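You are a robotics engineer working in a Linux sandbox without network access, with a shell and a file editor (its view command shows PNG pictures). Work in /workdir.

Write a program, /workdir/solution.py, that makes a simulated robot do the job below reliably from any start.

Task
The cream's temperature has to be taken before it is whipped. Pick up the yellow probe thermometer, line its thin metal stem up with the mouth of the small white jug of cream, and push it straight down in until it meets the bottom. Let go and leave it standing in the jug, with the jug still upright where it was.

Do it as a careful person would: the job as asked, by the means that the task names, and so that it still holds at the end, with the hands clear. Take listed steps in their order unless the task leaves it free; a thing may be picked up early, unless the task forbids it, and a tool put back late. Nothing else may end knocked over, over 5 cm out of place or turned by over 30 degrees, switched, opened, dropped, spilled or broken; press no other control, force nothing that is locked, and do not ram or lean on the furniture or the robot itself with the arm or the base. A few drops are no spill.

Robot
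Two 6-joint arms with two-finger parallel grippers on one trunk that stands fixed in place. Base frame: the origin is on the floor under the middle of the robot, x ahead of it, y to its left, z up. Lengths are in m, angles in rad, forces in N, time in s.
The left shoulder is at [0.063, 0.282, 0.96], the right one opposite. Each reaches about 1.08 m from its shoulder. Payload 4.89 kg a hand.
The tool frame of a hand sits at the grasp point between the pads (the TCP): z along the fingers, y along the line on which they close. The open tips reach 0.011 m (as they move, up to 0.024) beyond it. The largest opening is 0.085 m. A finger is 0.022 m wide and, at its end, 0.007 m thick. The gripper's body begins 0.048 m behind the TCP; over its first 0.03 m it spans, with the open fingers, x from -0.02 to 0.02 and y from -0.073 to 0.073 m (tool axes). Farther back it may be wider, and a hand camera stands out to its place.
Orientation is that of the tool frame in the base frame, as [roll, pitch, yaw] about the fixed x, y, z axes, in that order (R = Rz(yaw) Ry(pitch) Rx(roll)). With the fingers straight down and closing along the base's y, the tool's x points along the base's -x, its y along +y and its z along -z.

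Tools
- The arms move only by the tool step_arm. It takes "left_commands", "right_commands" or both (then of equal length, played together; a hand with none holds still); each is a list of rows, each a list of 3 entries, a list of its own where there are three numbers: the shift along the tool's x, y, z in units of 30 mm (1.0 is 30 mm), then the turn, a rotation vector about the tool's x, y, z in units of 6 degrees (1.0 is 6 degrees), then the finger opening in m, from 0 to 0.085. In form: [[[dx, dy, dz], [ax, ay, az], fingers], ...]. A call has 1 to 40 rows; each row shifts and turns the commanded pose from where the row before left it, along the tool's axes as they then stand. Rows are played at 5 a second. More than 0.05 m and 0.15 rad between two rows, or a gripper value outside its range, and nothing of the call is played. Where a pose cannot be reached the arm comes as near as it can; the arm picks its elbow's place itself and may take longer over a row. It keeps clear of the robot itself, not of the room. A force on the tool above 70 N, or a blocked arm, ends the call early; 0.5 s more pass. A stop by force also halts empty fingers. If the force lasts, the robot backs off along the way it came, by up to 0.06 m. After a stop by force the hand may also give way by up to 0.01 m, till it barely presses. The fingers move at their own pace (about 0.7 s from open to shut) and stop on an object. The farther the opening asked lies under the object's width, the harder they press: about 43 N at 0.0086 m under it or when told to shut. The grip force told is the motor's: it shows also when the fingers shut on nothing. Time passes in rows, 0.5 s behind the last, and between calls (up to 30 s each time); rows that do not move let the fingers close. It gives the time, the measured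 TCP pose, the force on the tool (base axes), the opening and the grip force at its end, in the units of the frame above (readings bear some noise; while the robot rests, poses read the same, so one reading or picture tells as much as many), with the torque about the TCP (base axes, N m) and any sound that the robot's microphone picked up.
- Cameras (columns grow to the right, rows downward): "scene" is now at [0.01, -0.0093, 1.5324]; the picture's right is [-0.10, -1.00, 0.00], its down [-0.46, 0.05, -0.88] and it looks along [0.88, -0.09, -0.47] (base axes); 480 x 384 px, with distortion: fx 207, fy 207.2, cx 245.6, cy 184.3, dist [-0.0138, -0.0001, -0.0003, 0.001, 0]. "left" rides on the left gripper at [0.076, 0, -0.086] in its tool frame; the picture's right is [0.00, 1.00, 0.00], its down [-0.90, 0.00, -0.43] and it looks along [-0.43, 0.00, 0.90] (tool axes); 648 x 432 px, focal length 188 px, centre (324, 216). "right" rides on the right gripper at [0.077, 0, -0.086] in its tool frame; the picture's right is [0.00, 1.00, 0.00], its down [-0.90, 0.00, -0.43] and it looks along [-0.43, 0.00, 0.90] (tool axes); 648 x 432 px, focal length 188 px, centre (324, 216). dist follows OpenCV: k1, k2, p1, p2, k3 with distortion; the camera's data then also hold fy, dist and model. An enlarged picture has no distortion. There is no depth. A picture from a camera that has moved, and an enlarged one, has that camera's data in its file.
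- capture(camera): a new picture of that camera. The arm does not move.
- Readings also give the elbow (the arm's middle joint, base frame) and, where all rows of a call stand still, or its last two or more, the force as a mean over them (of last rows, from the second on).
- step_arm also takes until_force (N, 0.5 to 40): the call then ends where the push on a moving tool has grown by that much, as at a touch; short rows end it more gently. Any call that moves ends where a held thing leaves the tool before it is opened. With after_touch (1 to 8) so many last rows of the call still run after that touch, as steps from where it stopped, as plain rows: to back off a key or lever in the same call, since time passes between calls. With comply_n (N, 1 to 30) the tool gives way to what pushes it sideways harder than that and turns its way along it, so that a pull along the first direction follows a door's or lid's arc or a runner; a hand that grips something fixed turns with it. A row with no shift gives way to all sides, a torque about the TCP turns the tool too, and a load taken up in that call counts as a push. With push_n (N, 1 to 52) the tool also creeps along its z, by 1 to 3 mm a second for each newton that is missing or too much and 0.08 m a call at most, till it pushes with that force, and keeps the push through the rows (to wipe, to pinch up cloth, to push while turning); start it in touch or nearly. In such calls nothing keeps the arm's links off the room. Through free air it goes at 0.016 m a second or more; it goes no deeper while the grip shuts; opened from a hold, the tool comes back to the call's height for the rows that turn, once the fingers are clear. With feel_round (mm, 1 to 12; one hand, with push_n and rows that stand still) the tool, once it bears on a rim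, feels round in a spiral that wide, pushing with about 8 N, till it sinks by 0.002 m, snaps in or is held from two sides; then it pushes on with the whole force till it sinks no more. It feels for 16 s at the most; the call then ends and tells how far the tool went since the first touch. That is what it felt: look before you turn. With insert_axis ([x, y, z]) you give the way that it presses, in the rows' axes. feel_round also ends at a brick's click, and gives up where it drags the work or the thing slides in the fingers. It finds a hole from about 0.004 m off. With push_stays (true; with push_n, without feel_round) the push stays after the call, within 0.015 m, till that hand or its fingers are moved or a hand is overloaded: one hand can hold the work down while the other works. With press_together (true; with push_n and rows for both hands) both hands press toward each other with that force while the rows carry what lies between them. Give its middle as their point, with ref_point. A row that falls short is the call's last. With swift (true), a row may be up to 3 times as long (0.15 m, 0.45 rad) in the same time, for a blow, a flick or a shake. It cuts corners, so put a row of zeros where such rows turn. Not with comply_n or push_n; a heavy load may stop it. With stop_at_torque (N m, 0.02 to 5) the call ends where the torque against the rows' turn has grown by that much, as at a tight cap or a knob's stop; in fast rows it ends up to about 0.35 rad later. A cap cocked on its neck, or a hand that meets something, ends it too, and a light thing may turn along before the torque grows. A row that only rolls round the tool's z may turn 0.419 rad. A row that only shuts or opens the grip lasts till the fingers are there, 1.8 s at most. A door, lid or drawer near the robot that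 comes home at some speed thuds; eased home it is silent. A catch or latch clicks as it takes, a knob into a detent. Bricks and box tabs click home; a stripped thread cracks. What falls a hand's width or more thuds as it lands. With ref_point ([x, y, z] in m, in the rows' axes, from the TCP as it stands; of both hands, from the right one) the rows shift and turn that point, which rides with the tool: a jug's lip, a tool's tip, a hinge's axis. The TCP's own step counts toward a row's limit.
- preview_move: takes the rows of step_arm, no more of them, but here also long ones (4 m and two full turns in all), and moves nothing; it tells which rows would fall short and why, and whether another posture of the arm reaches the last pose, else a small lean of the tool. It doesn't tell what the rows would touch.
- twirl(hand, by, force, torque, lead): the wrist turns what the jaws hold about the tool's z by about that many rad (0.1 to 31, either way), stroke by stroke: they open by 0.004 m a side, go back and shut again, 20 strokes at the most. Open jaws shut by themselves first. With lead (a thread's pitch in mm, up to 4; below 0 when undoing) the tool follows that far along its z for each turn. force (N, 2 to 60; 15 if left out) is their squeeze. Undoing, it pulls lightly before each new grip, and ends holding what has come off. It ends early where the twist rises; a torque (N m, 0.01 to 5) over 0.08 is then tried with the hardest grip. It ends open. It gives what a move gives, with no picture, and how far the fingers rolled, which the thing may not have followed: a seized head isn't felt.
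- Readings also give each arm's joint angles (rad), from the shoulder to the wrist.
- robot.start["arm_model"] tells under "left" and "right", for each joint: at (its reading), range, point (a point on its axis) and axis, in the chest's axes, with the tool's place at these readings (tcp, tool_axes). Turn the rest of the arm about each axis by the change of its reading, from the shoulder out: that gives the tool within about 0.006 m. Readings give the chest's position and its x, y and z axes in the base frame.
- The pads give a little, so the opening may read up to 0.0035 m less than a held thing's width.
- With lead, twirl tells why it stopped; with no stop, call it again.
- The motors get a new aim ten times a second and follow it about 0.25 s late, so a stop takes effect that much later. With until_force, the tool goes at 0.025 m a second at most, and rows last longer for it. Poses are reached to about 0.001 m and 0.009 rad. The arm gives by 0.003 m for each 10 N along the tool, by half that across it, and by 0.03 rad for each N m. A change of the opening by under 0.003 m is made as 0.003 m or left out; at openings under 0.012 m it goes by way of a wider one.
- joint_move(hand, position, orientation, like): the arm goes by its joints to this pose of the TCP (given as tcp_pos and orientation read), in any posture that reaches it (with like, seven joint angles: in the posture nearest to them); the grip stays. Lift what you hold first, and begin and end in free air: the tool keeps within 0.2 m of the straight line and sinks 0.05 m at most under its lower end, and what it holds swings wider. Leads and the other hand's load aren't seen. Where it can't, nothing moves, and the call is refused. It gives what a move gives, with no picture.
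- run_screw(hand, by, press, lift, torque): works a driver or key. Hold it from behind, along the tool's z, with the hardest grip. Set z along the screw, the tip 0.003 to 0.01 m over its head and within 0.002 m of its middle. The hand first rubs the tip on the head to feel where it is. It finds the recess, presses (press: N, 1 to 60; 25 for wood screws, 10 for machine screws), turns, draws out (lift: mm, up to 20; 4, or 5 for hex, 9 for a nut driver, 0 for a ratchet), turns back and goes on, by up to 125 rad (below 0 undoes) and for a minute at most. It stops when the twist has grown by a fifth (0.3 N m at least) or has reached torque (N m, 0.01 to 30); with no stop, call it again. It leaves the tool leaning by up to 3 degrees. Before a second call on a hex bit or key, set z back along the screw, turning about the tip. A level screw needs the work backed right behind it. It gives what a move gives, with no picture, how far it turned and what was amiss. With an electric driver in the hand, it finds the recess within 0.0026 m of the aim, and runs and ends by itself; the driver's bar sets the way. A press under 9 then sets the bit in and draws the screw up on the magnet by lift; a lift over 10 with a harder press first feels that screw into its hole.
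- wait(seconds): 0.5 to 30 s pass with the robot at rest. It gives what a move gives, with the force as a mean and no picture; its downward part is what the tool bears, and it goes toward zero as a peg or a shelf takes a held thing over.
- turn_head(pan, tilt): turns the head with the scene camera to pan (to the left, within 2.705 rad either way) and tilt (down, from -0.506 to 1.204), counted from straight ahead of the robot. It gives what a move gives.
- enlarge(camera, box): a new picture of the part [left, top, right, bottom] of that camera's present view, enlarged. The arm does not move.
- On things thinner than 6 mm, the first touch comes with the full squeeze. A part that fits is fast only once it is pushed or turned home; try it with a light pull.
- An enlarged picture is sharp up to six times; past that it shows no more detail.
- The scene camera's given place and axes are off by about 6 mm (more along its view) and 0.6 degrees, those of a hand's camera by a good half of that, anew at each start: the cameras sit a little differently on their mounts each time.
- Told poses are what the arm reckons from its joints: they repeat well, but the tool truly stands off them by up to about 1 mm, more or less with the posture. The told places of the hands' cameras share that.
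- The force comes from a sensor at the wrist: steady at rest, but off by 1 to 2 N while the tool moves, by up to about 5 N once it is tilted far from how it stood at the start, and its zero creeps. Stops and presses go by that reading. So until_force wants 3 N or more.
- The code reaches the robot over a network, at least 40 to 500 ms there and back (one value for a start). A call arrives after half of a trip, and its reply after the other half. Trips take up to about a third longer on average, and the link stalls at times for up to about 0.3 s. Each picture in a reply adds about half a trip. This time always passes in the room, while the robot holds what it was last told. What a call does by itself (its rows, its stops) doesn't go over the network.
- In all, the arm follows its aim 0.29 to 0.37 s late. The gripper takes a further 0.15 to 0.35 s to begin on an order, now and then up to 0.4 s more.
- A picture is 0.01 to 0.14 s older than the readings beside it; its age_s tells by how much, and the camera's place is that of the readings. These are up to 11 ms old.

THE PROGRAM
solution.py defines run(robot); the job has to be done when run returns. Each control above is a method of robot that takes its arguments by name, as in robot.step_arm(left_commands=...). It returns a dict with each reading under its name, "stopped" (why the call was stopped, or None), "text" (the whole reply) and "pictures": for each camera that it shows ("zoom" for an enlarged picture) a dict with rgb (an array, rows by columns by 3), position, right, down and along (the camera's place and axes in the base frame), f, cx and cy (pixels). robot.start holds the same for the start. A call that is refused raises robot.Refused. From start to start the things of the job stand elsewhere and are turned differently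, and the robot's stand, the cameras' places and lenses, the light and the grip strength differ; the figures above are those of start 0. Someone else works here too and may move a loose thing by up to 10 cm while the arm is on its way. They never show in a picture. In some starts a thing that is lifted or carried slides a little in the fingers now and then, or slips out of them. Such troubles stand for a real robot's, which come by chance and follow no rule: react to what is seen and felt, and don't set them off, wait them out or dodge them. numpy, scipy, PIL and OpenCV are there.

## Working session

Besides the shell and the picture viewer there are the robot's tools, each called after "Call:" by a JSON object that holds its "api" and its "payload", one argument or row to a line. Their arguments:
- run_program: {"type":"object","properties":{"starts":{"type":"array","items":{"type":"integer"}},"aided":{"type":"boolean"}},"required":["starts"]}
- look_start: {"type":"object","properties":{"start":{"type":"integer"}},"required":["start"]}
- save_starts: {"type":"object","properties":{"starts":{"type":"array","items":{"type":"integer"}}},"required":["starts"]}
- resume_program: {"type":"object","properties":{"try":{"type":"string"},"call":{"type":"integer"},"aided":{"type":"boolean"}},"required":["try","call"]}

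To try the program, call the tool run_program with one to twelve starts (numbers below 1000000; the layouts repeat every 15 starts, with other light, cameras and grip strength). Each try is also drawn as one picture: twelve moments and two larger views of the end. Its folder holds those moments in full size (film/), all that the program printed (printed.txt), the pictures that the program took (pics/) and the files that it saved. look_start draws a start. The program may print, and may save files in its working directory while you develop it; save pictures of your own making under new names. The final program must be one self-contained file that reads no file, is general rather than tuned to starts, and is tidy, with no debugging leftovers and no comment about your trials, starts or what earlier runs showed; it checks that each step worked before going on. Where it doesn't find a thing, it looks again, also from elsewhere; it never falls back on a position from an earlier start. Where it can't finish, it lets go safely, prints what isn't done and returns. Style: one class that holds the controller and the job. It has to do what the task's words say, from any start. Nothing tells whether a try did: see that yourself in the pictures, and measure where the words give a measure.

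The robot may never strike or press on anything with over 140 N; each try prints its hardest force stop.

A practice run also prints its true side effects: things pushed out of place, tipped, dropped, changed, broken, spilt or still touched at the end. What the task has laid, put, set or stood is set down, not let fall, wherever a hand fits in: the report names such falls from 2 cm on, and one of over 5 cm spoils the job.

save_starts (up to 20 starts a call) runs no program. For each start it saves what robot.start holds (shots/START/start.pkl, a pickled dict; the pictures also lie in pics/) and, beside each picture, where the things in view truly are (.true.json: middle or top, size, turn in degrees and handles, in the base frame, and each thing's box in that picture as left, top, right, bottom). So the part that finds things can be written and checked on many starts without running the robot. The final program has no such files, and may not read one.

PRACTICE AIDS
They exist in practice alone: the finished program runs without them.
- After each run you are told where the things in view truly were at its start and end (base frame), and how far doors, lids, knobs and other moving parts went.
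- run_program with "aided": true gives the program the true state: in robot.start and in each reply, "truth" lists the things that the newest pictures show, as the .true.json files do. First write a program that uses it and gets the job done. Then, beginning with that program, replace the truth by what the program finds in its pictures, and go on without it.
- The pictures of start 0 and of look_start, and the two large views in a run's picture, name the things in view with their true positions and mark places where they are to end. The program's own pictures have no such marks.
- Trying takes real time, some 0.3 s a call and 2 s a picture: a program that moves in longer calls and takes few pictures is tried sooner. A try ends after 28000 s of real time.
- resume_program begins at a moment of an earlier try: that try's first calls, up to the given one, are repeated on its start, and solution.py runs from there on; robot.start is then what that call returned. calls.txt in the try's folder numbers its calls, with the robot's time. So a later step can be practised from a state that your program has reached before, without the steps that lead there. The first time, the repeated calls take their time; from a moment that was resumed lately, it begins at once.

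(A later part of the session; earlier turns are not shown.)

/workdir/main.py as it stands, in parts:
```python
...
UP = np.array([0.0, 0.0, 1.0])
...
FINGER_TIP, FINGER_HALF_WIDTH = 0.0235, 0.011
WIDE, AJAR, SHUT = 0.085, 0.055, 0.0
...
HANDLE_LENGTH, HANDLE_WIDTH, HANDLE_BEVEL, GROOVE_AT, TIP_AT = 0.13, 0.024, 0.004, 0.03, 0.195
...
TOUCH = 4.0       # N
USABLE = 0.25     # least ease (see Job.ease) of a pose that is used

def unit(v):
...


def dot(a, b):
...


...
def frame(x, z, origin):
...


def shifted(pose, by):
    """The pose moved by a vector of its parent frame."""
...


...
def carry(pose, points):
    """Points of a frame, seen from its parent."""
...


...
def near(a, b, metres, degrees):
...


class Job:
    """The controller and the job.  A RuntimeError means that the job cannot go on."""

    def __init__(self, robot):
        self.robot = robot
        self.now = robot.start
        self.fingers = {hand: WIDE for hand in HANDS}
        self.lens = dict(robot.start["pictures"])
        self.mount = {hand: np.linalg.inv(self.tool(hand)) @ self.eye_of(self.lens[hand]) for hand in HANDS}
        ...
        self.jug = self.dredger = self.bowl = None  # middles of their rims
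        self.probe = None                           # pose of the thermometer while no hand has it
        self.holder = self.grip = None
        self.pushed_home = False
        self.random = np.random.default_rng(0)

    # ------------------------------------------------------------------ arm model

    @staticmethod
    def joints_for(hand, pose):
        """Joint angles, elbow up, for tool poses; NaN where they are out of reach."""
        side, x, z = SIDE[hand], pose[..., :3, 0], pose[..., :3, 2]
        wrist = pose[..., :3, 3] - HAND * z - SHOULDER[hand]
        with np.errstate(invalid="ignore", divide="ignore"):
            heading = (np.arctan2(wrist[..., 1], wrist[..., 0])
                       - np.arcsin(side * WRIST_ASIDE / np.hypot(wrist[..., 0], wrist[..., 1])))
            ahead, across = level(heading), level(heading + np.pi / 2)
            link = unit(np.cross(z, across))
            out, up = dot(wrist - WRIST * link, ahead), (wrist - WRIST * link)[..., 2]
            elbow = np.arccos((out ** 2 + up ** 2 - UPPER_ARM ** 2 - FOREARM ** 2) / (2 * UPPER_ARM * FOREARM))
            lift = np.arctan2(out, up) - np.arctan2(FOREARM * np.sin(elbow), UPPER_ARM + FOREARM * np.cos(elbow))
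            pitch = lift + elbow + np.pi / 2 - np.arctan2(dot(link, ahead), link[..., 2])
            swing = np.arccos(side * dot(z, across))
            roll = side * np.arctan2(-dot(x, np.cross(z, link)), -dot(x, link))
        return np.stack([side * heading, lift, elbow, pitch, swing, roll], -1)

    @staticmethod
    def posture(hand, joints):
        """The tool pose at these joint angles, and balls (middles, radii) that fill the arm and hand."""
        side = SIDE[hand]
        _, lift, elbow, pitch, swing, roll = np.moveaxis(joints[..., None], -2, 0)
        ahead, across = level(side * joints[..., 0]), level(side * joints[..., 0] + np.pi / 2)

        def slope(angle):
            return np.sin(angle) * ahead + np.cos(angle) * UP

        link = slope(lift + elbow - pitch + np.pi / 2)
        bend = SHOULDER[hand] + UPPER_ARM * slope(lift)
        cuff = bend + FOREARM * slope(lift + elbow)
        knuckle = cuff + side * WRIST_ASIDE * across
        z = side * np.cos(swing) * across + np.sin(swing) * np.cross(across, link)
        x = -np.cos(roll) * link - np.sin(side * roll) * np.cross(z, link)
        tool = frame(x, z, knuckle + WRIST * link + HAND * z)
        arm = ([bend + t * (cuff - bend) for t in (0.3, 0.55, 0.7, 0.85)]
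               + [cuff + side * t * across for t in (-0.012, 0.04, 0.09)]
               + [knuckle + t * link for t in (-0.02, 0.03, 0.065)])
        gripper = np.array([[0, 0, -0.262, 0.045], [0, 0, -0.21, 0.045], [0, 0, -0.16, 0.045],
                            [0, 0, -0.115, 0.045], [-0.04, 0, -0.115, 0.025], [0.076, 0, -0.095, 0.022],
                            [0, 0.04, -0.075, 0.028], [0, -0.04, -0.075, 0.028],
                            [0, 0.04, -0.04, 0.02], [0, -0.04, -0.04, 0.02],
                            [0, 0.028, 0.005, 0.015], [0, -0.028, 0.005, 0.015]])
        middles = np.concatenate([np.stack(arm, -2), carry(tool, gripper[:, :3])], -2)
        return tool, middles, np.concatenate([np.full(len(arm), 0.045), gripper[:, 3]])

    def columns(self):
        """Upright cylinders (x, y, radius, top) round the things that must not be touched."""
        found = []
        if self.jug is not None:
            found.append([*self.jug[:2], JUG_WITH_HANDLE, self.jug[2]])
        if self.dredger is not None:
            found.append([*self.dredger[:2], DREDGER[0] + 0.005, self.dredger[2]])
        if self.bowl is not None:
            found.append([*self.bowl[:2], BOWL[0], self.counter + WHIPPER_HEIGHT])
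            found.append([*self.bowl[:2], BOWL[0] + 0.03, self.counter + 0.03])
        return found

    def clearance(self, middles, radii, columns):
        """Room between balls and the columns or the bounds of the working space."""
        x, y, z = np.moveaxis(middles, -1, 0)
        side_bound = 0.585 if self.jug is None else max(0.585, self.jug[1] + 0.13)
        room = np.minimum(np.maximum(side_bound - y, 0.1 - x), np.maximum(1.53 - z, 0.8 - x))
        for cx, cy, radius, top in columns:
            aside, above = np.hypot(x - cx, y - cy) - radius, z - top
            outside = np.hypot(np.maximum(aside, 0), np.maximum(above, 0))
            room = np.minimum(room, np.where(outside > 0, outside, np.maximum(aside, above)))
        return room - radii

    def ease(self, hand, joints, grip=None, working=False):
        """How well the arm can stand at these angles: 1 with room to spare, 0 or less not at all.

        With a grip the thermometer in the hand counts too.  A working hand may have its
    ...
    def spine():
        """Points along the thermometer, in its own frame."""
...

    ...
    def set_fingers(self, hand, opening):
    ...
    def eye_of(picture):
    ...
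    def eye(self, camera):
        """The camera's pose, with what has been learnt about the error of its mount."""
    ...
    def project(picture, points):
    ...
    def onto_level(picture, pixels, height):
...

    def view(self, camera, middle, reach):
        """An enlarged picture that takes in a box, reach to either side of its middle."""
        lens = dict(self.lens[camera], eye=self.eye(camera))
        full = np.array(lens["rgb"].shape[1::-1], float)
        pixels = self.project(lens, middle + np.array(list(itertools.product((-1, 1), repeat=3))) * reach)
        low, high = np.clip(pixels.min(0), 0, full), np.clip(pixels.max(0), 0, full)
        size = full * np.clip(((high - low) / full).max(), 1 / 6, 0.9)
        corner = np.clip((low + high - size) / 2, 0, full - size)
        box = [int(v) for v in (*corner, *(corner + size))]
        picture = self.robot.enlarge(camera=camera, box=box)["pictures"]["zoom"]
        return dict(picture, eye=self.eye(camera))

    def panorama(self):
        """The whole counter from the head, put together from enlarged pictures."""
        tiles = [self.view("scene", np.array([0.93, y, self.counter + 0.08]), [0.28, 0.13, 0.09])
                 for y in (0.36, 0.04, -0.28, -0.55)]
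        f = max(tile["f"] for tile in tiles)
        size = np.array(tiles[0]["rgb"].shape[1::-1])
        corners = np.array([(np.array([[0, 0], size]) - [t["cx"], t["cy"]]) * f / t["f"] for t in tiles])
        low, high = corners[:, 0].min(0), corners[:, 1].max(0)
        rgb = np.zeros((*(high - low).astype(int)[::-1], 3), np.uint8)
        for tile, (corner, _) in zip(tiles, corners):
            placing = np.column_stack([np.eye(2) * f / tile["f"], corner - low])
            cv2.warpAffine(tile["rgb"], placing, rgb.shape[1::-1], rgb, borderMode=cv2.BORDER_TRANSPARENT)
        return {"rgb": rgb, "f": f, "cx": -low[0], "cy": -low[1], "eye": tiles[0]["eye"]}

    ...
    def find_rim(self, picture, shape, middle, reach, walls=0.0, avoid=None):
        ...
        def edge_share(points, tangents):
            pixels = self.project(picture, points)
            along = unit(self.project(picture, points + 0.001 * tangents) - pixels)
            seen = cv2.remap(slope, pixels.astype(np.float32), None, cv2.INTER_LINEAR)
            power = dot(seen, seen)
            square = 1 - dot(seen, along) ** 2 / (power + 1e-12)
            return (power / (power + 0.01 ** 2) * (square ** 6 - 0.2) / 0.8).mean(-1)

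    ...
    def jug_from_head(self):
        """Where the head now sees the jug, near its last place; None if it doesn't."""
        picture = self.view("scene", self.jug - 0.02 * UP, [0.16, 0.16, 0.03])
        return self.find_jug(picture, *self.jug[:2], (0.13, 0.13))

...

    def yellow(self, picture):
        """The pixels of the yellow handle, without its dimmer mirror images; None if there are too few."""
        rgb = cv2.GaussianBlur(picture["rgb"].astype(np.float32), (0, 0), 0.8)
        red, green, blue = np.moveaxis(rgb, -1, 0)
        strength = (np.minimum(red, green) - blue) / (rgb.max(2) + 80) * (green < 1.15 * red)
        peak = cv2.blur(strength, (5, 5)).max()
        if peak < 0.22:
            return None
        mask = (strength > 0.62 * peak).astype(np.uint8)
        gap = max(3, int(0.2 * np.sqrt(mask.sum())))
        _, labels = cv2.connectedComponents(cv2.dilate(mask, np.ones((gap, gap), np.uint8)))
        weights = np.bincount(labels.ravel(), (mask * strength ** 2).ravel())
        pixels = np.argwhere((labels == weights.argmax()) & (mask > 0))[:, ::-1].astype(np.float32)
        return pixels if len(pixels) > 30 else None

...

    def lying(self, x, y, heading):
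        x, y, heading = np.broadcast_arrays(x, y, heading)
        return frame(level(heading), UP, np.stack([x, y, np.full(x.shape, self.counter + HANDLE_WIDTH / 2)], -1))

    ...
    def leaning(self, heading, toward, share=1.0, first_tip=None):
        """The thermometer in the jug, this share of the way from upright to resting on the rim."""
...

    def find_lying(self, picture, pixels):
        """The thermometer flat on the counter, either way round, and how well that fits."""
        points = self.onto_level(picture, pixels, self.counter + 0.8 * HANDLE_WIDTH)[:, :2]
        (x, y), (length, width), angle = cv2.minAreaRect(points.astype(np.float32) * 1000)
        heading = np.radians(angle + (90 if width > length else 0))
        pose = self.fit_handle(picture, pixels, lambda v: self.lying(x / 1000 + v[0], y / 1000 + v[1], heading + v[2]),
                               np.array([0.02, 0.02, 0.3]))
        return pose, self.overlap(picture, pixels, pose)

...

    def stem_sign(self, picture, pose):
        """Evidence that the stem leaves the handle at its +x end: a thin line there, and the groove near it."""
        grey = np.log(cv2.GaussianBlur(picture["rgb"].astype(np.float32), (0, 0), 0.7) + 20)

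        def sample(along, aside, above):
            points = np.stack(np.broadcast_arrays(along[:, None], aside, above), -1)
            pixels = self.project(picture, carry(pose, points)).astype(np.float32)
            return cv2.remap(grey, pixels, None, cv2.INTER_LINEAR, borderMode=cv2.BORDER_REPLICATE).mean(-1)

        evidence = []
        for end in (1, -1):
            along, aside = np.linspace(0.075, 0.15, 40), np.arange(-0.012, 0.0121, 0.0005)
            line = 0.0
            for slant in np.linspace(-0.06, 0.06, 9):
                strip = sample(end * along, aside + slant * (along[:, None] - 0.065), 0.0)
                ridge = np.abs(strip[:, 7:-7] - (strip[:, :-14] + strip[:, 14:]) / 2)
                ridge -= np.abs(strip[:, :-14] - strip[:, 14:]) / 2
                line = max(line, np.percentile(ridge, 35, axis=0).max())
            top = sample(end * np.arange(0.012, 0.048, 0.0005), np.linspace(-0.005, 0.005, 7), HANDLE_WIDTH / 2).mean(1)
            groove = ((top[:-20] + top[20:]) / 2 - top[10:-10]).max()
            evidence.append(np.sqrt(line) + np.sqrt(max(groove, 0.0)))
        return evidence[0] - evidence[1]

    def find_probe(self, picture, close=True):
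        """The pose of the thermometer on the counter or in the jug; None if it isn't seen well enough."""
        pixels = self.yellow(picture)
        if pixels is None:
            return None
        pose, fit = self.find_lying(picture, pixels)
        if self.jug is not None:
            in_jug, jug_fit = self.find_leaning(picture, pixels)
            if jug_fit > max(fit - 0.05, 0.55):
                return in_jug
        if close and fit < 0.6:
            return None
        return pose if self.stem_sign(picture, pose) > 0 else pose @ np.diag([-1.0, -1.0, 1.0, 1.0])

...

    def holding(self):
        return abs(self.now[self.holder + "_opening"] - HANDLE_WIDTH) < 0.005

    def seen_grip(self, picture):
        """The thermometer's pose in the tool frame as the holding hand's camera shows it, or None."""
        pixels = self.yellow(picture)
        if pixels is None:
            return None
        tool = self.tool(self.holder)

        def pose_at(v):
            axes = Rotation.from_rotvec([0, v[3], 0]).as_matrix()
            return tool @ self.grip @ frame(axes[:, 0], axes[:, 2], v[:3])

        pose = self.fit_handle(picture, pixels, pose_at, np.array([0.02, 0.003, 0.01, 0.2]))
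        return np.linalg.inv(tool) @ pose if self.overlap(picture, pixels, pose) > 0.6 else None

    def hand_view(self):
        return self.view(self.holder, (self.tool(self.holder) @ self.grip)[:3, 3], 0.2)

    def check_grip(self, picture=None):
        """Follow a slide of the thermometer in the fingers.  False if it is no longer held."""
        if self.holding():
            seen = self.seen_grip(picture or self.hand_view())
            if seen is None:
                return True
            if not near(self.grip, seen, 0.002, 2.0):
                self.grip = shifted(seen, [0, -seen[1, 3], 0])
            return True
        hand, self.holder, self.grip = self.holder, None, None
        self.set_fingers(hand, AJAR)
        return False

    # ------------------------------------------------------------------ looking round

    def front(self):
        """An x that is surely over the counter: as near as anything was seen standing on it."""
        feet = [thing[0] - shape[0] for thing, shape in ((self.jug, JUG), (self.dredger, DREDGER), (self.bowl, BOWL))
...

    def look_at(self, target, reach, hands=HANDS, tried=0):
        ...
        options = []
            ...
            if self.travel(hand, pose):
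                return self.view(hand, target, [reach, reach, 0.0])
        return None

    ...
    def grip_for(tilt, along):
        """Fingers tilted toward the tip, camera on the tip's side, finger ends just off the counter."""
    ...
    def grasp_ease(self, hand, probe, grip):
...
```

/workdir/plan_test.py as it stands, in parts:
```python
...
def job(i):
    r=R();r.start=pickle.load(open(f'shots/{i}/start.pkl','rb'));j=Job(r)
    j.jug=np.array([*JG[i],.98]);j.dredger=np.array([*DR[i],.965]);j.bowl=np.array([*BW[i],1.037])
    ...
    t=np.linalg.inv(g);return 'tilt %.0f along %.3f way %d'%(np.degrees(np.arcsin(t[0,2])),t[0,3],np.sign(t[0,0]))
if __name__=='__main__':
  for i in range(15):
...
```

View /workdir/m.png

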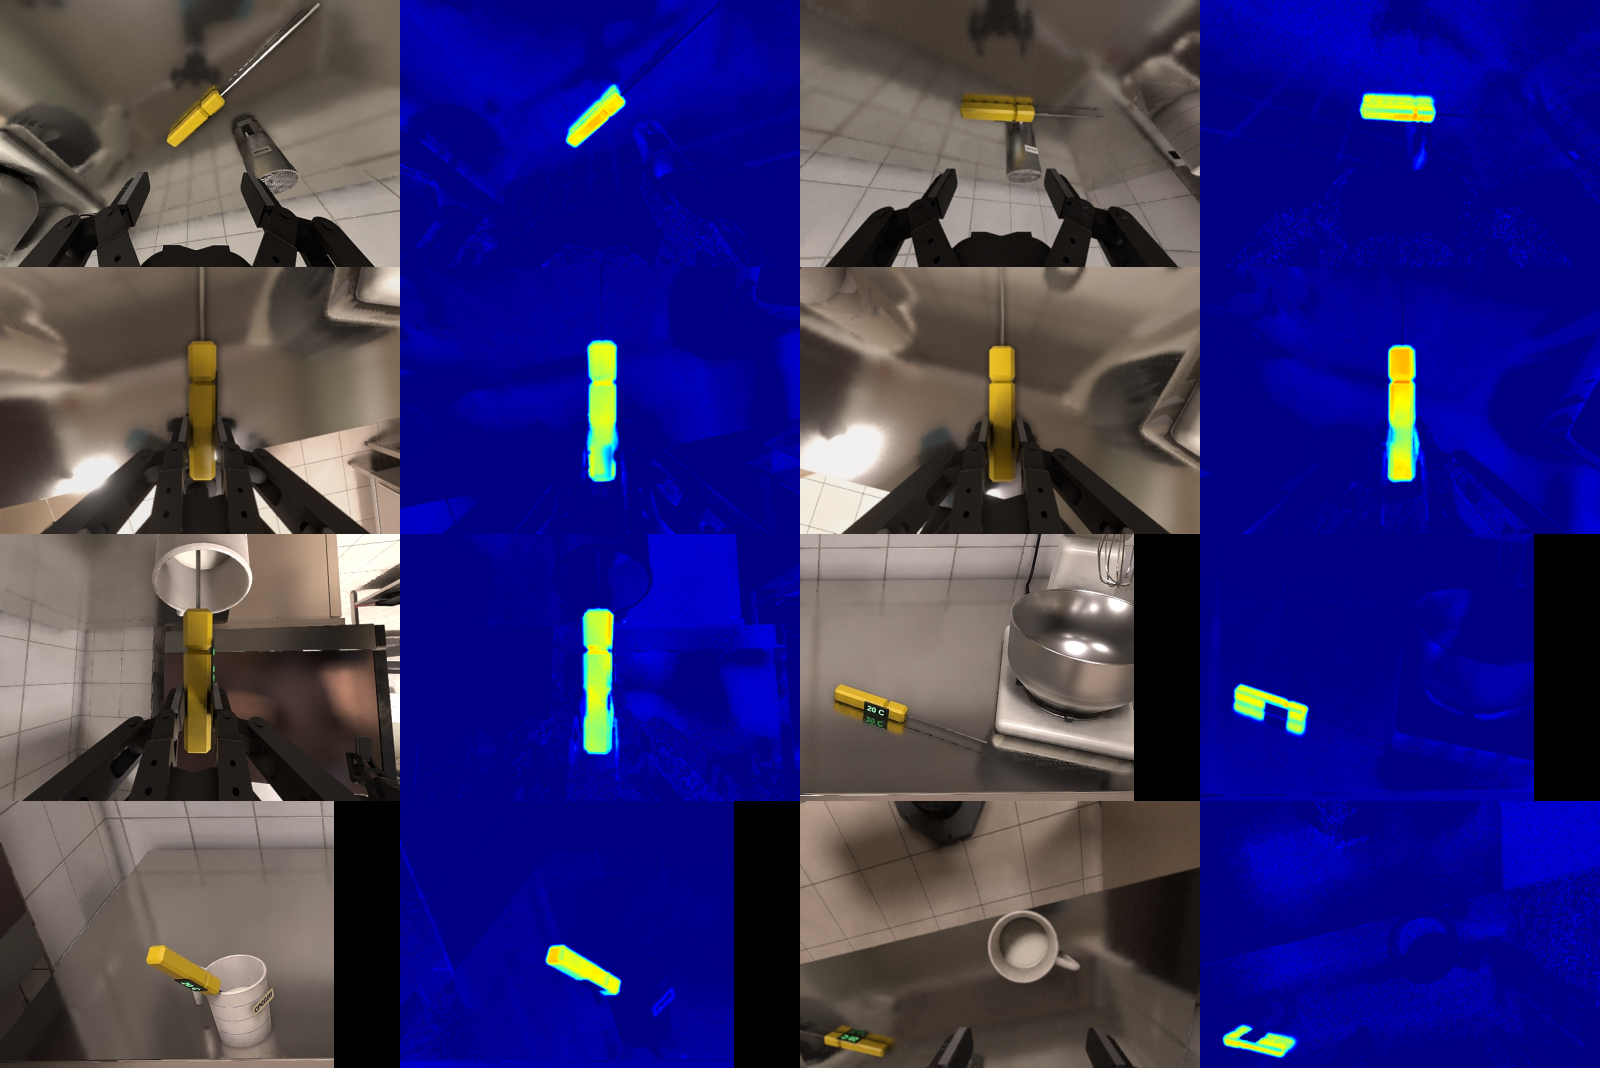

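```bash
cd /workdir && cp main.py main_v1.py && python3 - <<'EOF'
s=open('main.py').read()
def between(s,a,b,new):
    i=s.index(a);j=s.index(b,i)
    return s[:i]+new+s[j:]
def rep(s,a,b):
    assert s.count(a)==1,(s.count(a),a)
    return s.replace(a,b)

s=rep(s,'''class Job:''','''def corners(middle, reach):
    """Of a box that has this reach to either side of its middle."""
    return middle + np.array(list(itertools.product((-1, 1), repeat=3))) * reach


def hull(pixels):
    return pixels[cv2.convexHull(pixels.astype(np.float32), returnPoints=False)[:, 0]]


def outward(polygon):
    """Normals of the sides of a hull."""
    return unit((np.roll(polygon, -1, 0) - polygon)[:, ::-1] * [1, -1])


def outside(polygon, pixels):
    """How far pixels lie outside a hull; below 0 inside."""
    return (pixels @ outward(polygon).T - dot(polygon, outward(polygon))).max(1)


def walk(polygon, count=200):
    """Evenly spaced points round a hull, and its normals there."""
    ring = np.vstack([polygon, polygon[:1]])
    walked = np.concatenate([[0], np.cumsum(np.linalg.norm(np.diff(ring, axis=0), axis=1))])
    stops = np.linspace(0, walked[-1], count, endpoint=False)
    points = np.column_stack([np.interp(stops, walked, ring[:, k]) for k in (0, 1)])
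    return points, outward(polygon)[np.searchsorted(walked, stops, "right") - 1]


def sample(image, pixels):
    return cv2.remap(image, pixels.astype(np.float32), None, cv2.INTER_LINEAR, borderMode=cv2.BORDER_REPLICATE)


class Job:''')

s=between(s,'    def view(self, camera, middle, reach):','        low, high = np.clip(pixels.min(0)','''    def view(self, camera, points):
        """An enlarged picture that takes in these points."""
        lens = dict(self.lens[camera], eye=self.eye(camera))
        full = np.array(lens["rgb"].shape[1::-1], float)
        pixels = self.project(lens, points)
''')
s=rep(s,'''self.view("scene", np.array([0.93, y, self.counter + 0.08]), [0.28, 0.13, 0.09])''','''self.view("scene", corners([0.93, y, self.counter + 0.08], [0.28, 0.13, 0.09]))''')
s=rep(s,'''        corners = np.array([(np.array([[0, 0], size]) - [t["cx"], t["cy"]]) * f / t["f"] for t in tiles])
        low, high = corners[:, 0].min(0), corners[:, 1].max(0)''','''        boxes = np.array([(np.array([[0, 0], size]) - [t["cx"], t["cy"]]) * f / t["f"] for t in tiles])
        low, high = boxes[:, 0].min(0), boxes[:, 1].max(0)''')
s=rep(s,"in zip(tiles, corners):","in zip(tiles, boxes):")
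s=rep(s,'''self.view("scene", self.jug - 0.02 * UP, [0.16, 0.16, 0.03])''','''self.view("scene", corners(self.jug - 0.02 * UP, [0.16, 0.16, 0.03]))''')
s=rep(s,'''self.view(hand, target, [reach, reach, 0.0])''','''self.view(hand, corners(target, [reach, reach, 0.0]))''')

s=between(s,'    def yellow(self, picture):','    def lying(self, x, y, heading):','''    @staticmethod
    def yellowness(picture):
        """How much yellow each pixel has, plain and as a share of its brightness, with the colour cast taken out."""
        rgb = cv2.GaussianBlur(picture["rgb"].astype(np.float32), (0, 0), 0.7)
        colours = rgb[::4, ::4].reshape(-1, 3) + 10
        rgb /= np.median(colours / colours.mean(1, keepdims=True), 0)
        red, green, blue = np.moveaxis(rgb, -1, 0)
        amount = np.minimum(red, green) - blue
        return amount, amount / (rgb.max(2) + 12)

    def yellow_patch(self, picture):
        """The hull of the handle's pixels, on both sides of its display; None if there are too few."""
        amount, purity = self.yellowness(picture)
        mask = cv2.morphologyEx((purity > YELLOW).astype(np.uint8), cv2.MORPH_OPEN, np.ones((3, 3), np.uint8))
        _, labels = cv2.connectedComponents(mask)
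        weights = np.bincount(labels.ravel(), (mask * amount * purity).ravel())
        main = (labels == weights.argmax()) & (mask > 0)
        if main.sum() < 40:
            return None
        gap = cv2.distanceTransform((~main).astype(np.uint8), cv2.DIST_L2, 3)
        parts = [k for k in np.unique(labels[gap < 1.3 * np.sqrt(main.sum())]) if weights[k] > 0.04 * weights.max()]
        return hull(np.argwhere(np.isin(labels, parts))[:, ::-1].astype(float))

    def silhouettes(self, picture, pose, mirrored):
        """Outlines of the handle at this pose: alone, and with the mirror image that it may have in the counter."""
        halves = np.array([HANDLE_LENGTH, HANDLE_WIDTH, HANDLE_WIDTH]) / 2 - HANDLE_BEVEL * (1 - np.eye(3))
        points = carry(pose, np.concatenate([corners(0.0, half) for half in halves]))
        alone = hull(self.project(picture, points))
        if not mirrored:
            return alone, alone
        return alone, hull(np.vstack([alone, self.project(picture, points * [1, 1, -1] + 2 * self.counter * UP)]))

    def overlap(self, picture, patch, pose, mirrored=False):
        """How well the yellow patch and the handle's outline cover each other, from 0 to 1."""
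        seen, least, most = (p.astype(np.float32) for p in (patch, *self.silhouettes(picture, pose, mirrored)))
        return min(cv2.intersectConvexConvex(seen, least)[0] / max(cv2.contourArea(least), 1.0),
                   cv2.intersectConvexConvex(seen, most)[0] / max(cv2.contourArea(seen), 1.0))

    def fit_handle(self, picture, outline, pose_at, spread, mirrored=False, noise=2.0):
        """The v, of about the given spread, for which the handle at pose_at(v) fits points of its outline."""

        def misfit(v):
            least, most = self.silhouettes(picture, pose_at(v * spread), mirrored)
            off = np.minimum(outside(least, outline), 0) + np.maximum(outside(most, outline), 0)
            return np.concatenate([off / noise, v])

        v = np.zeros(len(spread))
        for loss in ("soft_l1", "cauchy"):
            v = least_squares(misfit, v, loss=loss, max_nfev=40).x
        return v * spread

    def edges(self, picture, pose):
        """Points where the yellow ends near the outline of the handle at this pose, finer than a pixel."""
        amount, purity = self.yellowness(picture)
        points, normals = walk(self.silhouettes(picture, pose, False)[0], 400)
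        steps = np.arange(-8, 8.1, 0.5)
        across = points[:, None] + steps[:, None] * normals[:, None]
        inside = sample(purity, across) > YELLOW
        border = steps[inside.argmin(1)]
        fall = np.maximum(-np.gradient(sample(amount, across), axis=1), 0)
        weights = fall ** 2 * (np.abs(steps + 0.7 - border[:, None]) < 2.6)
        found = points + normals * (weights @ steps / (weights.sum(1) + 1e-9))[:, None]
        return found[(np.abs(border) < 6) & (weights.sum(1) > 10)]

''')
s=rep(s,'''USABLE = 0.25 ''','''YELLOW = 0.35     # least purity (see Job.yellowness) of the handle's colour
USABLE = 0.25 ''')

s=between(s,'    def find_lying(self, picture, pixels):','    def stem_sign(','''    def find_lying(self, picture, patch):
        """The thermometer flat on the counter, either way round, and how well that fits."""
        points = self.onto_level(picture, patch, self.counter + HANDLE_WIDTH / 2)[:, :2]
        middle, (length, width), angle = cv2.minAreaRect(points.astype(np.float32) * 1000)
        guess = np.array([middle[0] / 1000, middle[1] / 1000, np.radians(angle + (90 if width > length else 0))])
        pose = self.lying(*guess + self.fit_handle(picture, walk(patch)[0], lambda v: self.lying(*guess + v),
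                                                   np.array([0.02, 0.02, 0.3]), mirrored=True))
        return pose, self.overlap(picture, patch, pose, mirrored=True)

    def find_leaning(self, picture, patch):
        """The thermometer resting in the jug, and how well that fits."""
        ways = np.radians(np.arange(0, 360, 3.0))
        toward = ways[np.argmax([self.overlap(picture, patch, pose) for pose in self.leaning(ways, ways)])]

        def pose_at(v):
            return shifted(self.leaning(toward + v[3], toward + v[0]), [v[1], v[2], 0])

        pose = pose_at(self.fit_handle(picture, walk(patch)[0], pose_at, np.array([0.1, 0.001, 0.001, 0.5])))
        return pose, self.overlap(picture, patch, pose)

''')
s=between(s,'        def sample(along, aside, above):','        evidence = []','''        def shades(along, aside, above):
            points = np.stack(np.broadcast_arrays(along[:, None], aside, above), -1)
            return sample(grey, self.project(picture, carry(pose, points))).mean(-1)

''')
s=rep(s,"strip = sample(end","strip = shades(end");s=rep(s,"top = sample(end","top = shades(end")
s=rep(s,"seen = cv2.remap(slope, pixels.astype(np.float32), None, cv2.INTER_LINEAR)","seen = cv2.remap(slope, pixels.astype(np.float32), None, cv2.INTER_LINEAR)")

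s=between(s,'        pixels = self.yellow(picture)\n        if pixels is None:\n            return None\n        pose, fit = self.find_lying','        return pose if self.stem_sign','''        patch = self.yellow_patch(picture)
        if patch is None:
            return None
        if self.jug is not None:
            pose, fit = self.find_leaning(picture, patch)
            if fit > 0.7:
                return pose
        pose, fit = self.find_lying(picture, patch)
        if close and fit < 0.75:
            return None
''')
s=between(s,'    def holding(self):','    # ------------------------------------------------------------------ looking round','''    def holding(self):
        return -0.004 < self.now[self.holder + "_opening"] - HANDLE_WIDTH < 0.007

    def seen_grip(self):
        """The thermometer's pose in the tool frame as the holding hand's camera shows it, or None."""
        tool = self.tool(self.holder)
        picture = self.view(self.holder, carry(tool @ self.grip, corners(0.0, [0.09, 0.02, 0.015])))
        patch = self.yellow_patch(picture)
        if patch is None:
            return None
        pose = tool @ self.grip

        def pose_at(v):
            axes = Rotation.from_rotvec([0, v[3], v[4]]).as_matrix()
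            return pose @ frame(axes[:, 0], axes[:, 2], v[:3])

        spread = np.array([0.02, 0.003, 0.01, 0.2, 0.01])
        pose = pose_at(self.fit_handle(picture, walk(patch)[0], pose_at, spread))
        for _ in range(2):
            pose = pose_at(self.fit_handle(picture, self.edges(picture, pose), pose_at, spread, noise=0.4))
        return np.linalg.inv(tool) @ pose if self.overlap(picture, patch, pose) > 0.7 else None

    def check_grip(self):
        """Follow a slide of the thermometer in the fingers.  False if it is no longer held."""
        if not self.holding():
            hand, self.holder, self.grip = self.holder, None, None
            self.set_fingers(hand, AJAR)
            return False
        seen = self.seen_grip()
        if seen is not None and not near(self.grip, seen, 0.0015, 1.0):
            self.grip = seen
        return True

''')
open('main.py','w').write(s)
EOF
grep -n "hand_view\|self.view(" main.py
```

```text
367:        tiles = [self.view("scene", corners([0.93, y, self.counter + 0.08], [0.28, 0.13, 0.09]))
430:        picture = self.view("scene", corners(self.jug - 0.02 * UP, [0.16, 0.16, 0.03]))
584:        picture = self.view(self.holder, carry(tool @ self.grip, corners(0.0, [0.09, 0.02, 0.015])))
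637:                return self.view(hand, corners(target, [reach, reach, 0.0]))
799:        seen = self.find_probe(self.view(hand, self.probe[:3, 3], 0.2))
836:        seen = self.seen_grip(self.hand_view())
923:        picture = self.hand_view() if self.holding() else None
```

```bash
cd /workdir && cat > htest.py <<'EOF'
import json,pickle,cv2,numpy as np,time,sys
from main import *
np.set_printoptions(precision=4,suppress=True,linewidth=200)
class R: pass
def load(f):
    d=json.load(open(f[:-4]+'.json'));d['rgb']=cv2.imread(f)[...,::-1].copy();d['eye']=Job.eye_of(d);return d
def mk(i):
    r=R();r.start=pickle.load(open(f'shots/{i}/start.pkl','rb'));return Job(r)
if __name__=='__main__':
  ims=[]
  for i,hand,tilt,ns in ((0,'right',20,'049 051 055 058 061 065 070'),(10,'left',20,'029 032'),(10,'left',30,'058 082 104 126 148 169 190 211 232')):
    j=mk(i);j.holder=hand
    for n in ns.split():
        p=load(f'runs/019_start{i}/pics/{n}_zoom.png');p['eye']=j.eye(hand);j.view=lambda *a:p
        j.grip=j.grip_for(np.radians(tilt),-0.012);t=time.time()
        g=j.seen_grip()
        print(i,n,None if g is None else (g[:3,3],round(np.degrees(np.arcsin(g[2,0])),2),round(np.degrees(g[1,0]),2),carry(g,j.spine())[-1]),j.grip[:3,3],round(time.time()-t,2))
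        if g is not None and n in('070','029','058','049'):
            im=cv2.resize(p['rgb'][100:380,260:390,::-1],None,fx=3,fy=3,interpolation=cv2.INTER_CUBIC)
            for x,y in j.edges(p,j.tool(hand)@g): cv2.circle(im,(int((x-260+.5)*3),int((y-100+.5)*3)),1,(255,0,0),-1)
            ims.append(im)
  cv2.imwrite('m.png',np.hstack(ims[:4]))
EOF
python3 htest.py
```

```text
0 049 (array([ 0.0105, -0.0029,  0.0174]), np.float64(17.82), np.float64(0.31), array([ 0.1961, -0.0018,  0.0771])) [ 0.0113 -0.      0.021 ] 0.32
0 051 (array([ 0.0104, -0.0028,  0.0178]), np.float64(18.03), np.float64(0.21), array([ 0.1959, -0.0021,  0.0781])) [ 0.0113 -0.      0.021 ] 0.17
0 055 (array([ 0.0102, -0.0029,  0.0174]), np.float64(17.94), np.float64(0.47), array([ 0.1957, -0.0013,  0.0774])) [ 0.0113 -0.      0.021 ] 0.16
0 058 (array([ 0.0104, -0.003 ,  0.018 ]), np.float64(18.77), np.float64(0.6), array([ 0.195 , -0.0009,  0.0807])) [ 0.0113 -0.      0.021 ] 0.15
0 061 (array([ 0.0099, -0.003 ,  0.0174]), np.float64(17.74), np.float64(0.47), array([ 0.1956, -0.0014,  0.0768])) [ 0.0113 -0.      0.021 ] 0.15
0 065 (array([ 0.0098, -0.0031,  0.0171]), np.float64(17.92), np.float64(0.62), array([ 0.1954, -0.001 ,  0.0771])) [ 0.0113 -0.      0.021 ] 0.15
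0 070 (array([ 0.0098, -0.0031,  0.0173]), np.float64(18.31), np.float64(0.56), array([ 0.195 , -0.0012,  0.0786])) [ 0.0113 -0.      0.021 ] 0.18
10 029 (array([0.0113, 0.0013, 0.022 ]), np.float64(19.16), np.float64(0.18), array([0.1955, 0.0019, 0.086 ])) [ 0.0113 -0.      0.021 ] 0.16
10 032 (array([0.0112, 0.0013, 0.0222]), np.float64(19.41), np.float64(0.09), array([0.1951, 0.0016, 0.087 ])) [ 0.0113 -0.      0.021 ] 0.17
10 058 (array([0.0083, 0.0009, 0.0258]), np.float64(23.52), np.float64(0.43), array([0.1871, 0.0024, 0.1036])) [ 0.0104 -0.      0.0243] 0.17
10 082 (array([0.0086, 0.001 , 0.0255]), np.float64(23.34), np.float64(0.39), array([0.1877, 0.0023, 0.1028])) [ 0.0104 -0.      0.0243] 0.18
10 104 (array([0.008 , 0.0011, 0.0262]), np.float64(24.03), np.float64(0.77), array([0.1861, 0.0037, 0.1056])) [ 0.0104 -0.      0.0243] 0.22
10 126 (array([0.0086, 0.001 , 0.026 ]), np.float64(24.03), np.float64(0.43), array([0.1866, 0.0025, 0.1054])) [ 0.0104 -0.      0.0243] 0.18
10 148 (array([0.0096, 0.001 , 0.0264]), np.float64(23.74), np.float64(0.72), array([0.1881, 0.0035, 0.105 ])) [ 0.0104 -0.      0.0243] 0.19
10 169 (array([0.0093, 0.0009, 0.0267]), np.float64(24.58), np.float64(0.18), array([0.1867, 0.0015, 0.1079])) [ 0.0104 -0.      0.0243] 0.18
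10 190 (array([0.0091, 0.0011, 0.0263]), np.float64(23.63), np.float64(0.84), array([0.1878, 0.0039, 0.1045])) [ 0.0104 -0.      0.0243] 0.2
10 211 (array([0.0089, 0.0009, 0.0262]), np.float64(22.83), np.float64(0.48), array([0.1886, 0.0025, 0.1019])) [ 0.0104 -0.      0.0243] 0.17
10 232 (array([0.008 , 0.001 , 0.0266]), np.float64(23.92), np.float64(0.76), array([0.1862, 0.0036, 0.1057])) [ 0.0104 -0.      0.0243] 0.19
```

View /workdir/m.png

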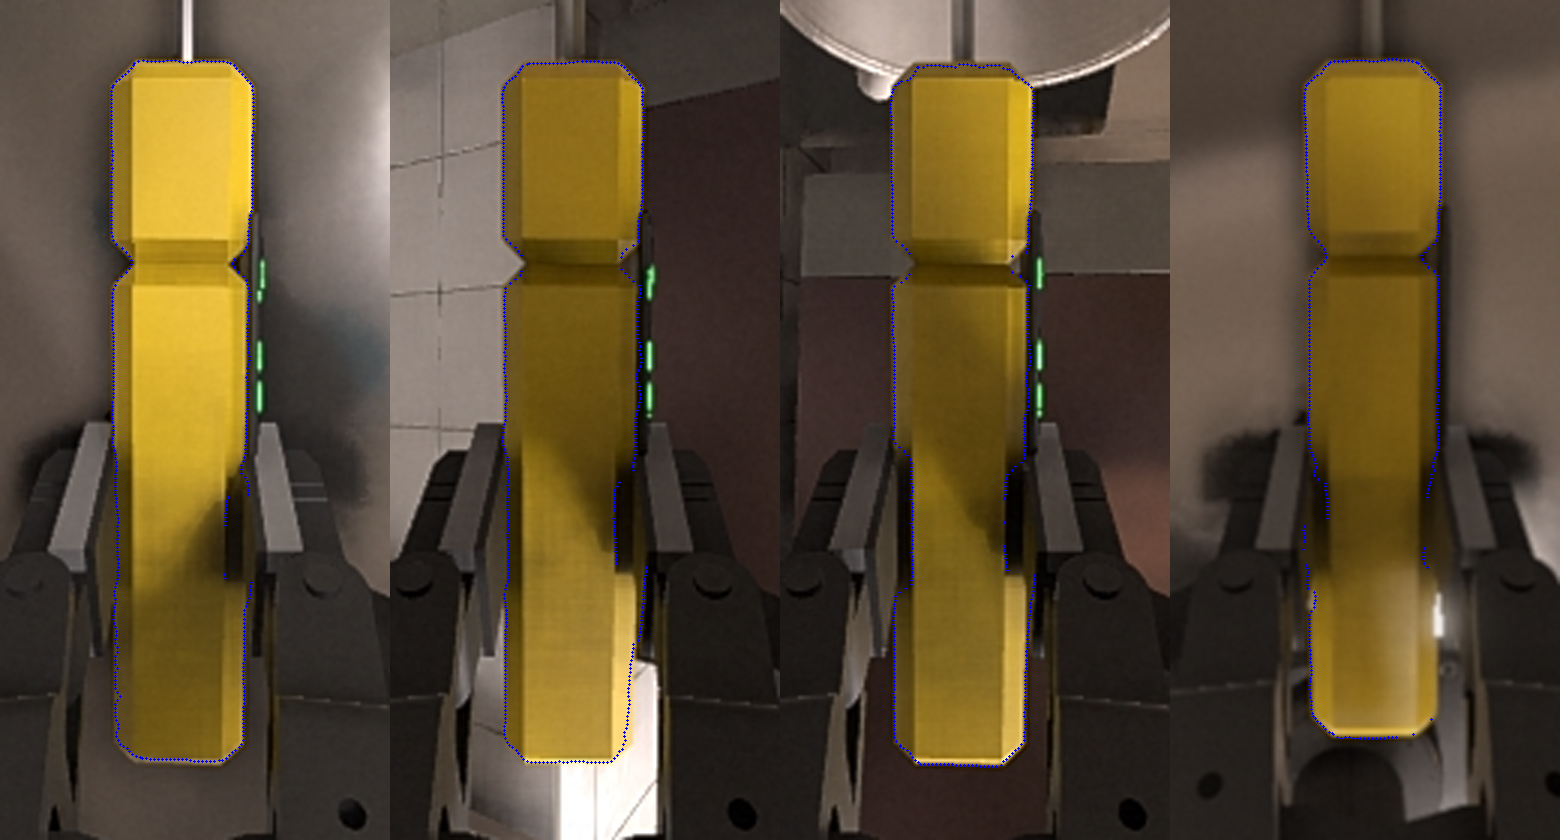

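```bash
cd /workdir && cat > h2.py <<'EOF'
from htest import *
ims=[]
for i,hand,tilt,n in ((0,'right',20,'049'),(10,'left',20,'029'),(10,'left',30,'058'),(10,'left',30,'232')):
    j=mk(i);j.holder=hand
    p=load(f'runs/019_start{i}/pics/{n}_zoom.png');p['eye']=j.eye(hand);j.view=lambda *a:p
    j.grip=j.grip_for(np.radians(tilt),-0.012);g=j.seen_grip()
    im=cv2.resize(p['rgb'][100:380,260:390,::-1],None,fx=3,fy=3,interpolation=cv2.INTER_CUBIC)
    for x,y in j.edges(p,j.tool(hand)@g): cv2.circle(im,(int((x-260+.5)*3),int((y-100+.5)*3)),1,(255,0,0),-1)
    for G,c in ((j.grip,(0,0,255)),(g,(0,255,0))):
        s=j.silhouettes(p,j.tool(hand)@G,False)[0];cv2.polylines(im,[((s-[260,100]+.5)*3).astype(np.int32)],True,c,1)
    ims.append(im);print(p['f'],p['cx'],p['cy'],j.lens[hand]['f'],j.mount[hand])
cv2.imwrite('m.png',np.hstack(ims[:4]))
EOF
python3 h2.py
```

```text
208.6 324.6 216.6 187.8 [[ 0.0005 -0.9026 -0.4305  0.0761]
 [ 1.      0.0006 -0.0001 -0.0003]
 [ 0.0003 -0.4305  0.9026 -0.0861]
 [ 0.      0.      0.      1.    ]]
208.6 324.6 216.6 187.8 [[-0.0016 -0.9024 -0.4309  0.0768]
 [ 1.     -0.0016 -0.0004 -0.0001]
 [-0.0004 -0.4309  0.9024 -0.0868]
 [ 0.      0.      0.      1.    ]]
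208.6 324.6 216.6 187.8 [[-0.0016 -0.9024 -0.4309  0.0768]
 [ 1.     -0.0016 -0.0004 -0.0001]
 [-0.0004 -0.4309  0.9024 -0.0868]
 [ 0.      0.      0.      1.    ]]
208.6 324.6 216.6 187.8 [[-0.0016 -0.9024 -0.4309  0.0768]
 [ 1.     -0.0016 -0.0004 -0.0001]
 [-0.0004 -0.4309  0.9024 -0.0868]
 [ 0.      0.      0.      1.    ]]
```

View /workdir/m.png

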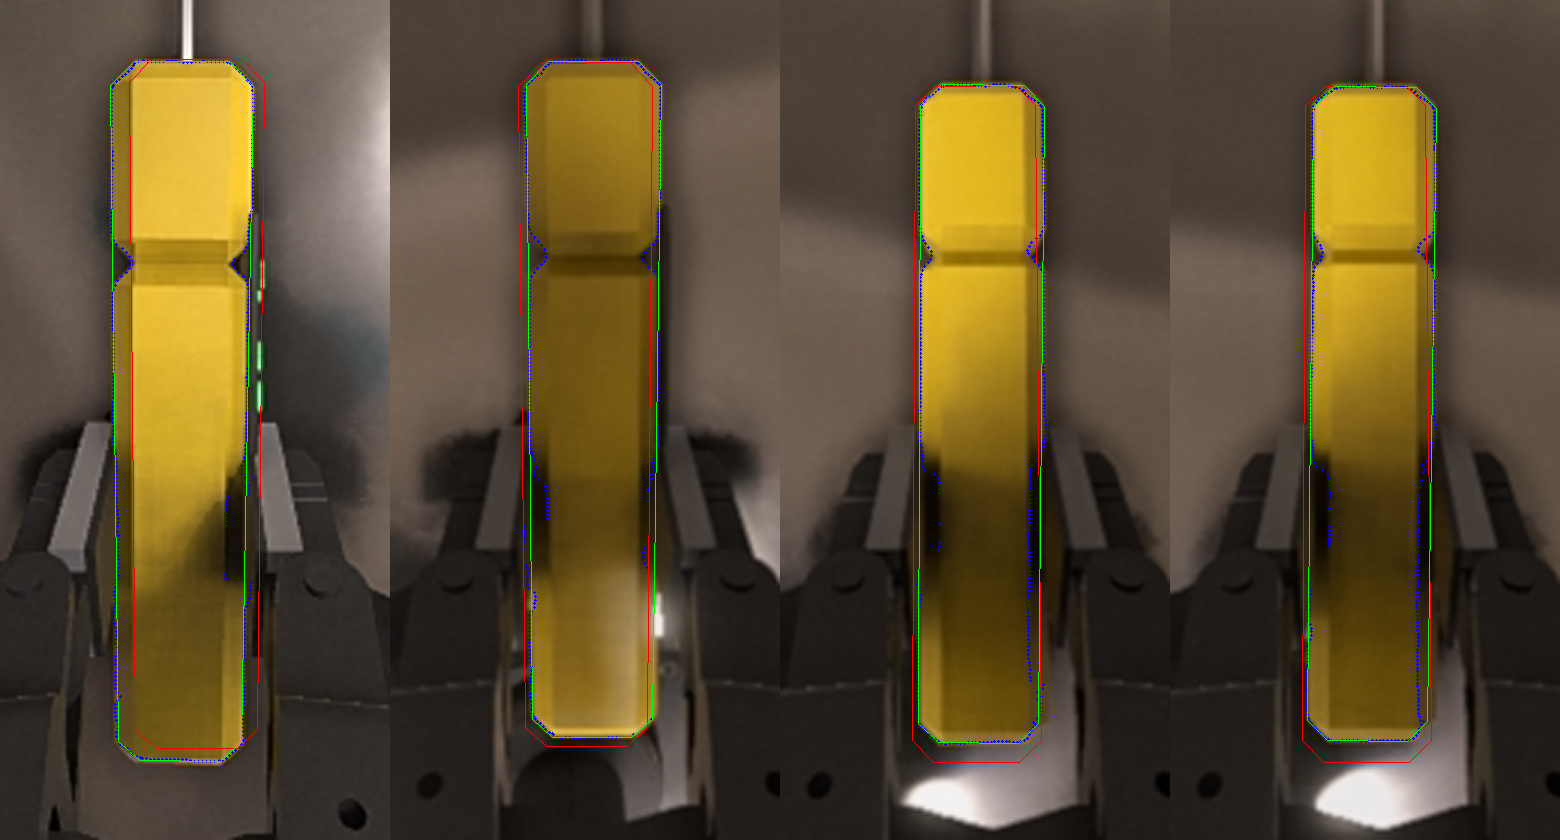

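```bash
cd /workdir && cat > ed.py <<'EOF'
class Ed:
    def __init__(s,f='main.py'): s.f=f;s.s=open(f).read()
    def between(s,a,b,new):
        assert s.s.count(a)==1,(s.s.count(a),a)
        i=s.s.index(a);j=s.s.index(b,i);s.s=s.s[:i]+new+s.s[j:]
    def rep(s,a,b):
        assert s.s.count(a)==1,(s.s.count(a),a)
        s.s=s.s.replace(a,b)
    def save(s): open(s.f,'w').write(s.s)
EOF
python3 - <<'EOF'
from ed import Ed
e=Ed()
e.between('    def fit_handle(self, picture, outline','    def lying(self, x, y, heading):','''    def fit_handle(self, outlines, pose_at, spread, mirrored=False, noise=2.0):
        """The pose pose_at(v), for a v of about the given spread, that fits (picture, outline points) pairs."""

        def misfit(v):
            pose, parts = pose_at(v * spread), [v]
            for picture, points in outlines:
                least, most = self.silhouettes(picture, pose, mirrored)
                parts.append((np.minimum(outside(least, points), 0) + np.maximum(outside(most, points), 0)) / noise)
            return np.concatenate(parts)

        v = np.zeros(len(spread))
        for loss in ("soft_l1", "cauchy"):
            v = least_squares(misfit, v, loss=loss, max_nfev=40).x
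        return pose_at(v * spread)

    def edges(self, picture, patch, facing, spread):
        """Points of the patch's edge, finer than a pixel, where it faces a direction to within an angle."""
        points, normals = walk(patch, 400)
        steps = np.arange(-3.5, 3.1, 0.5)
        amount = sample(self.yellowness(picture)[0], points[:, None] + steps[:, None] * normals[:, None])
        fall = np.maximum(-np.diff(amount), 0)
        found = points + normals * (fall ** 2 @ (steps[1:] - 0.25) / (dot(fall, fall) + 1e-9))[:, None]
        return found[(fall.sum(1) > 15) & (normals @ unit(facing) > np.cos(np.radians(spread)))]

''')
e.rep('''        pose = self.lying(*guess + self.fit_handle(picture, walk(patch)[0], lambda v: self.lying(*guess + v),
                                                   np.array([0.02, 0.02, 0.3]), mirrored=True))
''','''        pose = self.fit_handle([(picture, walk(patch)[0])], lambda v: self.lying(*guess + v), [0.02, 0.02, 0.3], True)
''')
e.rep('''        pose = pose_at(self.fit_handle(picture, walk(patch)[0], pose_at, np.array([0.1, 0.001, 0.001, 0.5])))''','''        pose = self.fit_handle([(picture, walk(patch)[0])], pose_at, [0.1, 0.001, 0.001, 0.5])''')
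e.between('    def seen_grip(self):','    def check_grip(self):','''    def seen_grip(self):
        """The thermometer's pose in the tool frame as the holding hand's camera shows it, or None.

        Between the fingers the handle is in deep shade, so the fine measure rests on its two ends.
        """
        hand, tool = self.holder, self.tool(self.holder)
        pose, spread = tool @ self.grip, [0.02, 0.003, 0.01, 0.2]

        def pose_at(v):
            axes = Rotation.from_rotvec([0, v[3], 0]).as_matrix()
            return pose @ frame(axes[:, 0], axes[:, 2], v[:3])

        whole = self.view(hand, carry(pose, corners(0.0, [0.09, 0.02, 0.015])))
        patch = self.yellow_patch(whole)
        if patch is None:
            return None
        pose = self.fit_handle([(whole, walk(patch)[0])], pose_at, spread)
        near_end = np.array([0.052 * np.sign(self.grip[0, 0]), 0.0, 0.008])
        close = self.view(hand, carry(pose, corners(near_end, [0.022, 0.02, 0.004])))
        end_patch = self.yellow_patch(close)
        if end_patch is None:
            return None
        outlines = [(whole, self.edges(whole, patch, np.array([0.0, 1.0]), 15)),
                    (close, self.edges(close, end_patch, np.array([0.0, -1.0]), 110))]
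        pose = self.fit_handle(outlines, pose_at, spread, noise=0.5)
        return np.linalg.inv(tool) @ pose if self.overlap(whole, patch, pose) > 0.7 else None

''')
e.rep('''            return self.tool(camera) @ self.mount[camera]
''','''            return self.tool(camera) @ (self.hand_fix if camera == self.holder else np.eye(4)) @ self.mount[camera]
''')
e.rep('''        self.head_fix = np.eye(3)
''','''        self.head_fix, self.hand_fix = np.eye(3), np.eye(4)
''')
e.rep('''        self.pushed_home = False
        self.random''','''        self.left_standing = None                   # its pose when it was let go in the jug, pushed home
        self.random''')
e.rep('''        if not working and self.probe is not None:
            columns += [[x, y, 0.015, z + 0.015] for x, y, z in carry(self.probe, self.spine())]
''','''        for probe in (self.probe, self.left_standing):
            if probe is not None and not working:
                columns += [[x, y, 0.015, z + 0.015] for x, y, z in carry(probe, self.spine())]
''')
e.between('''    def grip_for(tilt, along):''','    def grasp_ease(','''    def grip_for(tilt, along, roll=0.0):
        """Fingers tilted toward the tip and rolled to a side, camera on the tip's side, ends just off the counter."""
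        x, y, z = Rotation.from_euler("YX", [-tilt, np.pi + roll]).as_matrix().T
        height = (-FINGER_TIP * z[2] + FINGER_HALF_WIDTH * abs(x[2]) + 0.023 * abs(y[2])
                  + 0.002 - HANDLE_WIDTH / 2)
        return np.linalg.inv(frame(x, z, np.array([along, 0.0, 0.0]) + height / z[2] * z))

''')
e.save()
EOF
python3 - <<'EOF'
import main,main_v1,numpy as np
np.set_printoptions(precision=4,suppress=True)
print(main.Job.grip_for(.3,-.012)-main_v1.Job.grip_for(.3,-.012))
print(np.linalg.inv(main.Job.grip_for(.5,-.012,.3)))
EOF
```

```text
[[ 0. -0.  0.  0.]
 [-0. -0.  0. -0.]
 [ 0. -0.  0.  0.]
 [ 0.  0.  0.  0.]]
[[ 0.8776  0.1417  0.458  -0.0234]
 [ 0.     -0.9553  0.2955 -0.0074]
 [ 0.4794 -0.2593 -0.8384  0.0209]
 [ 0.      0.      0.      1.    ]]
```

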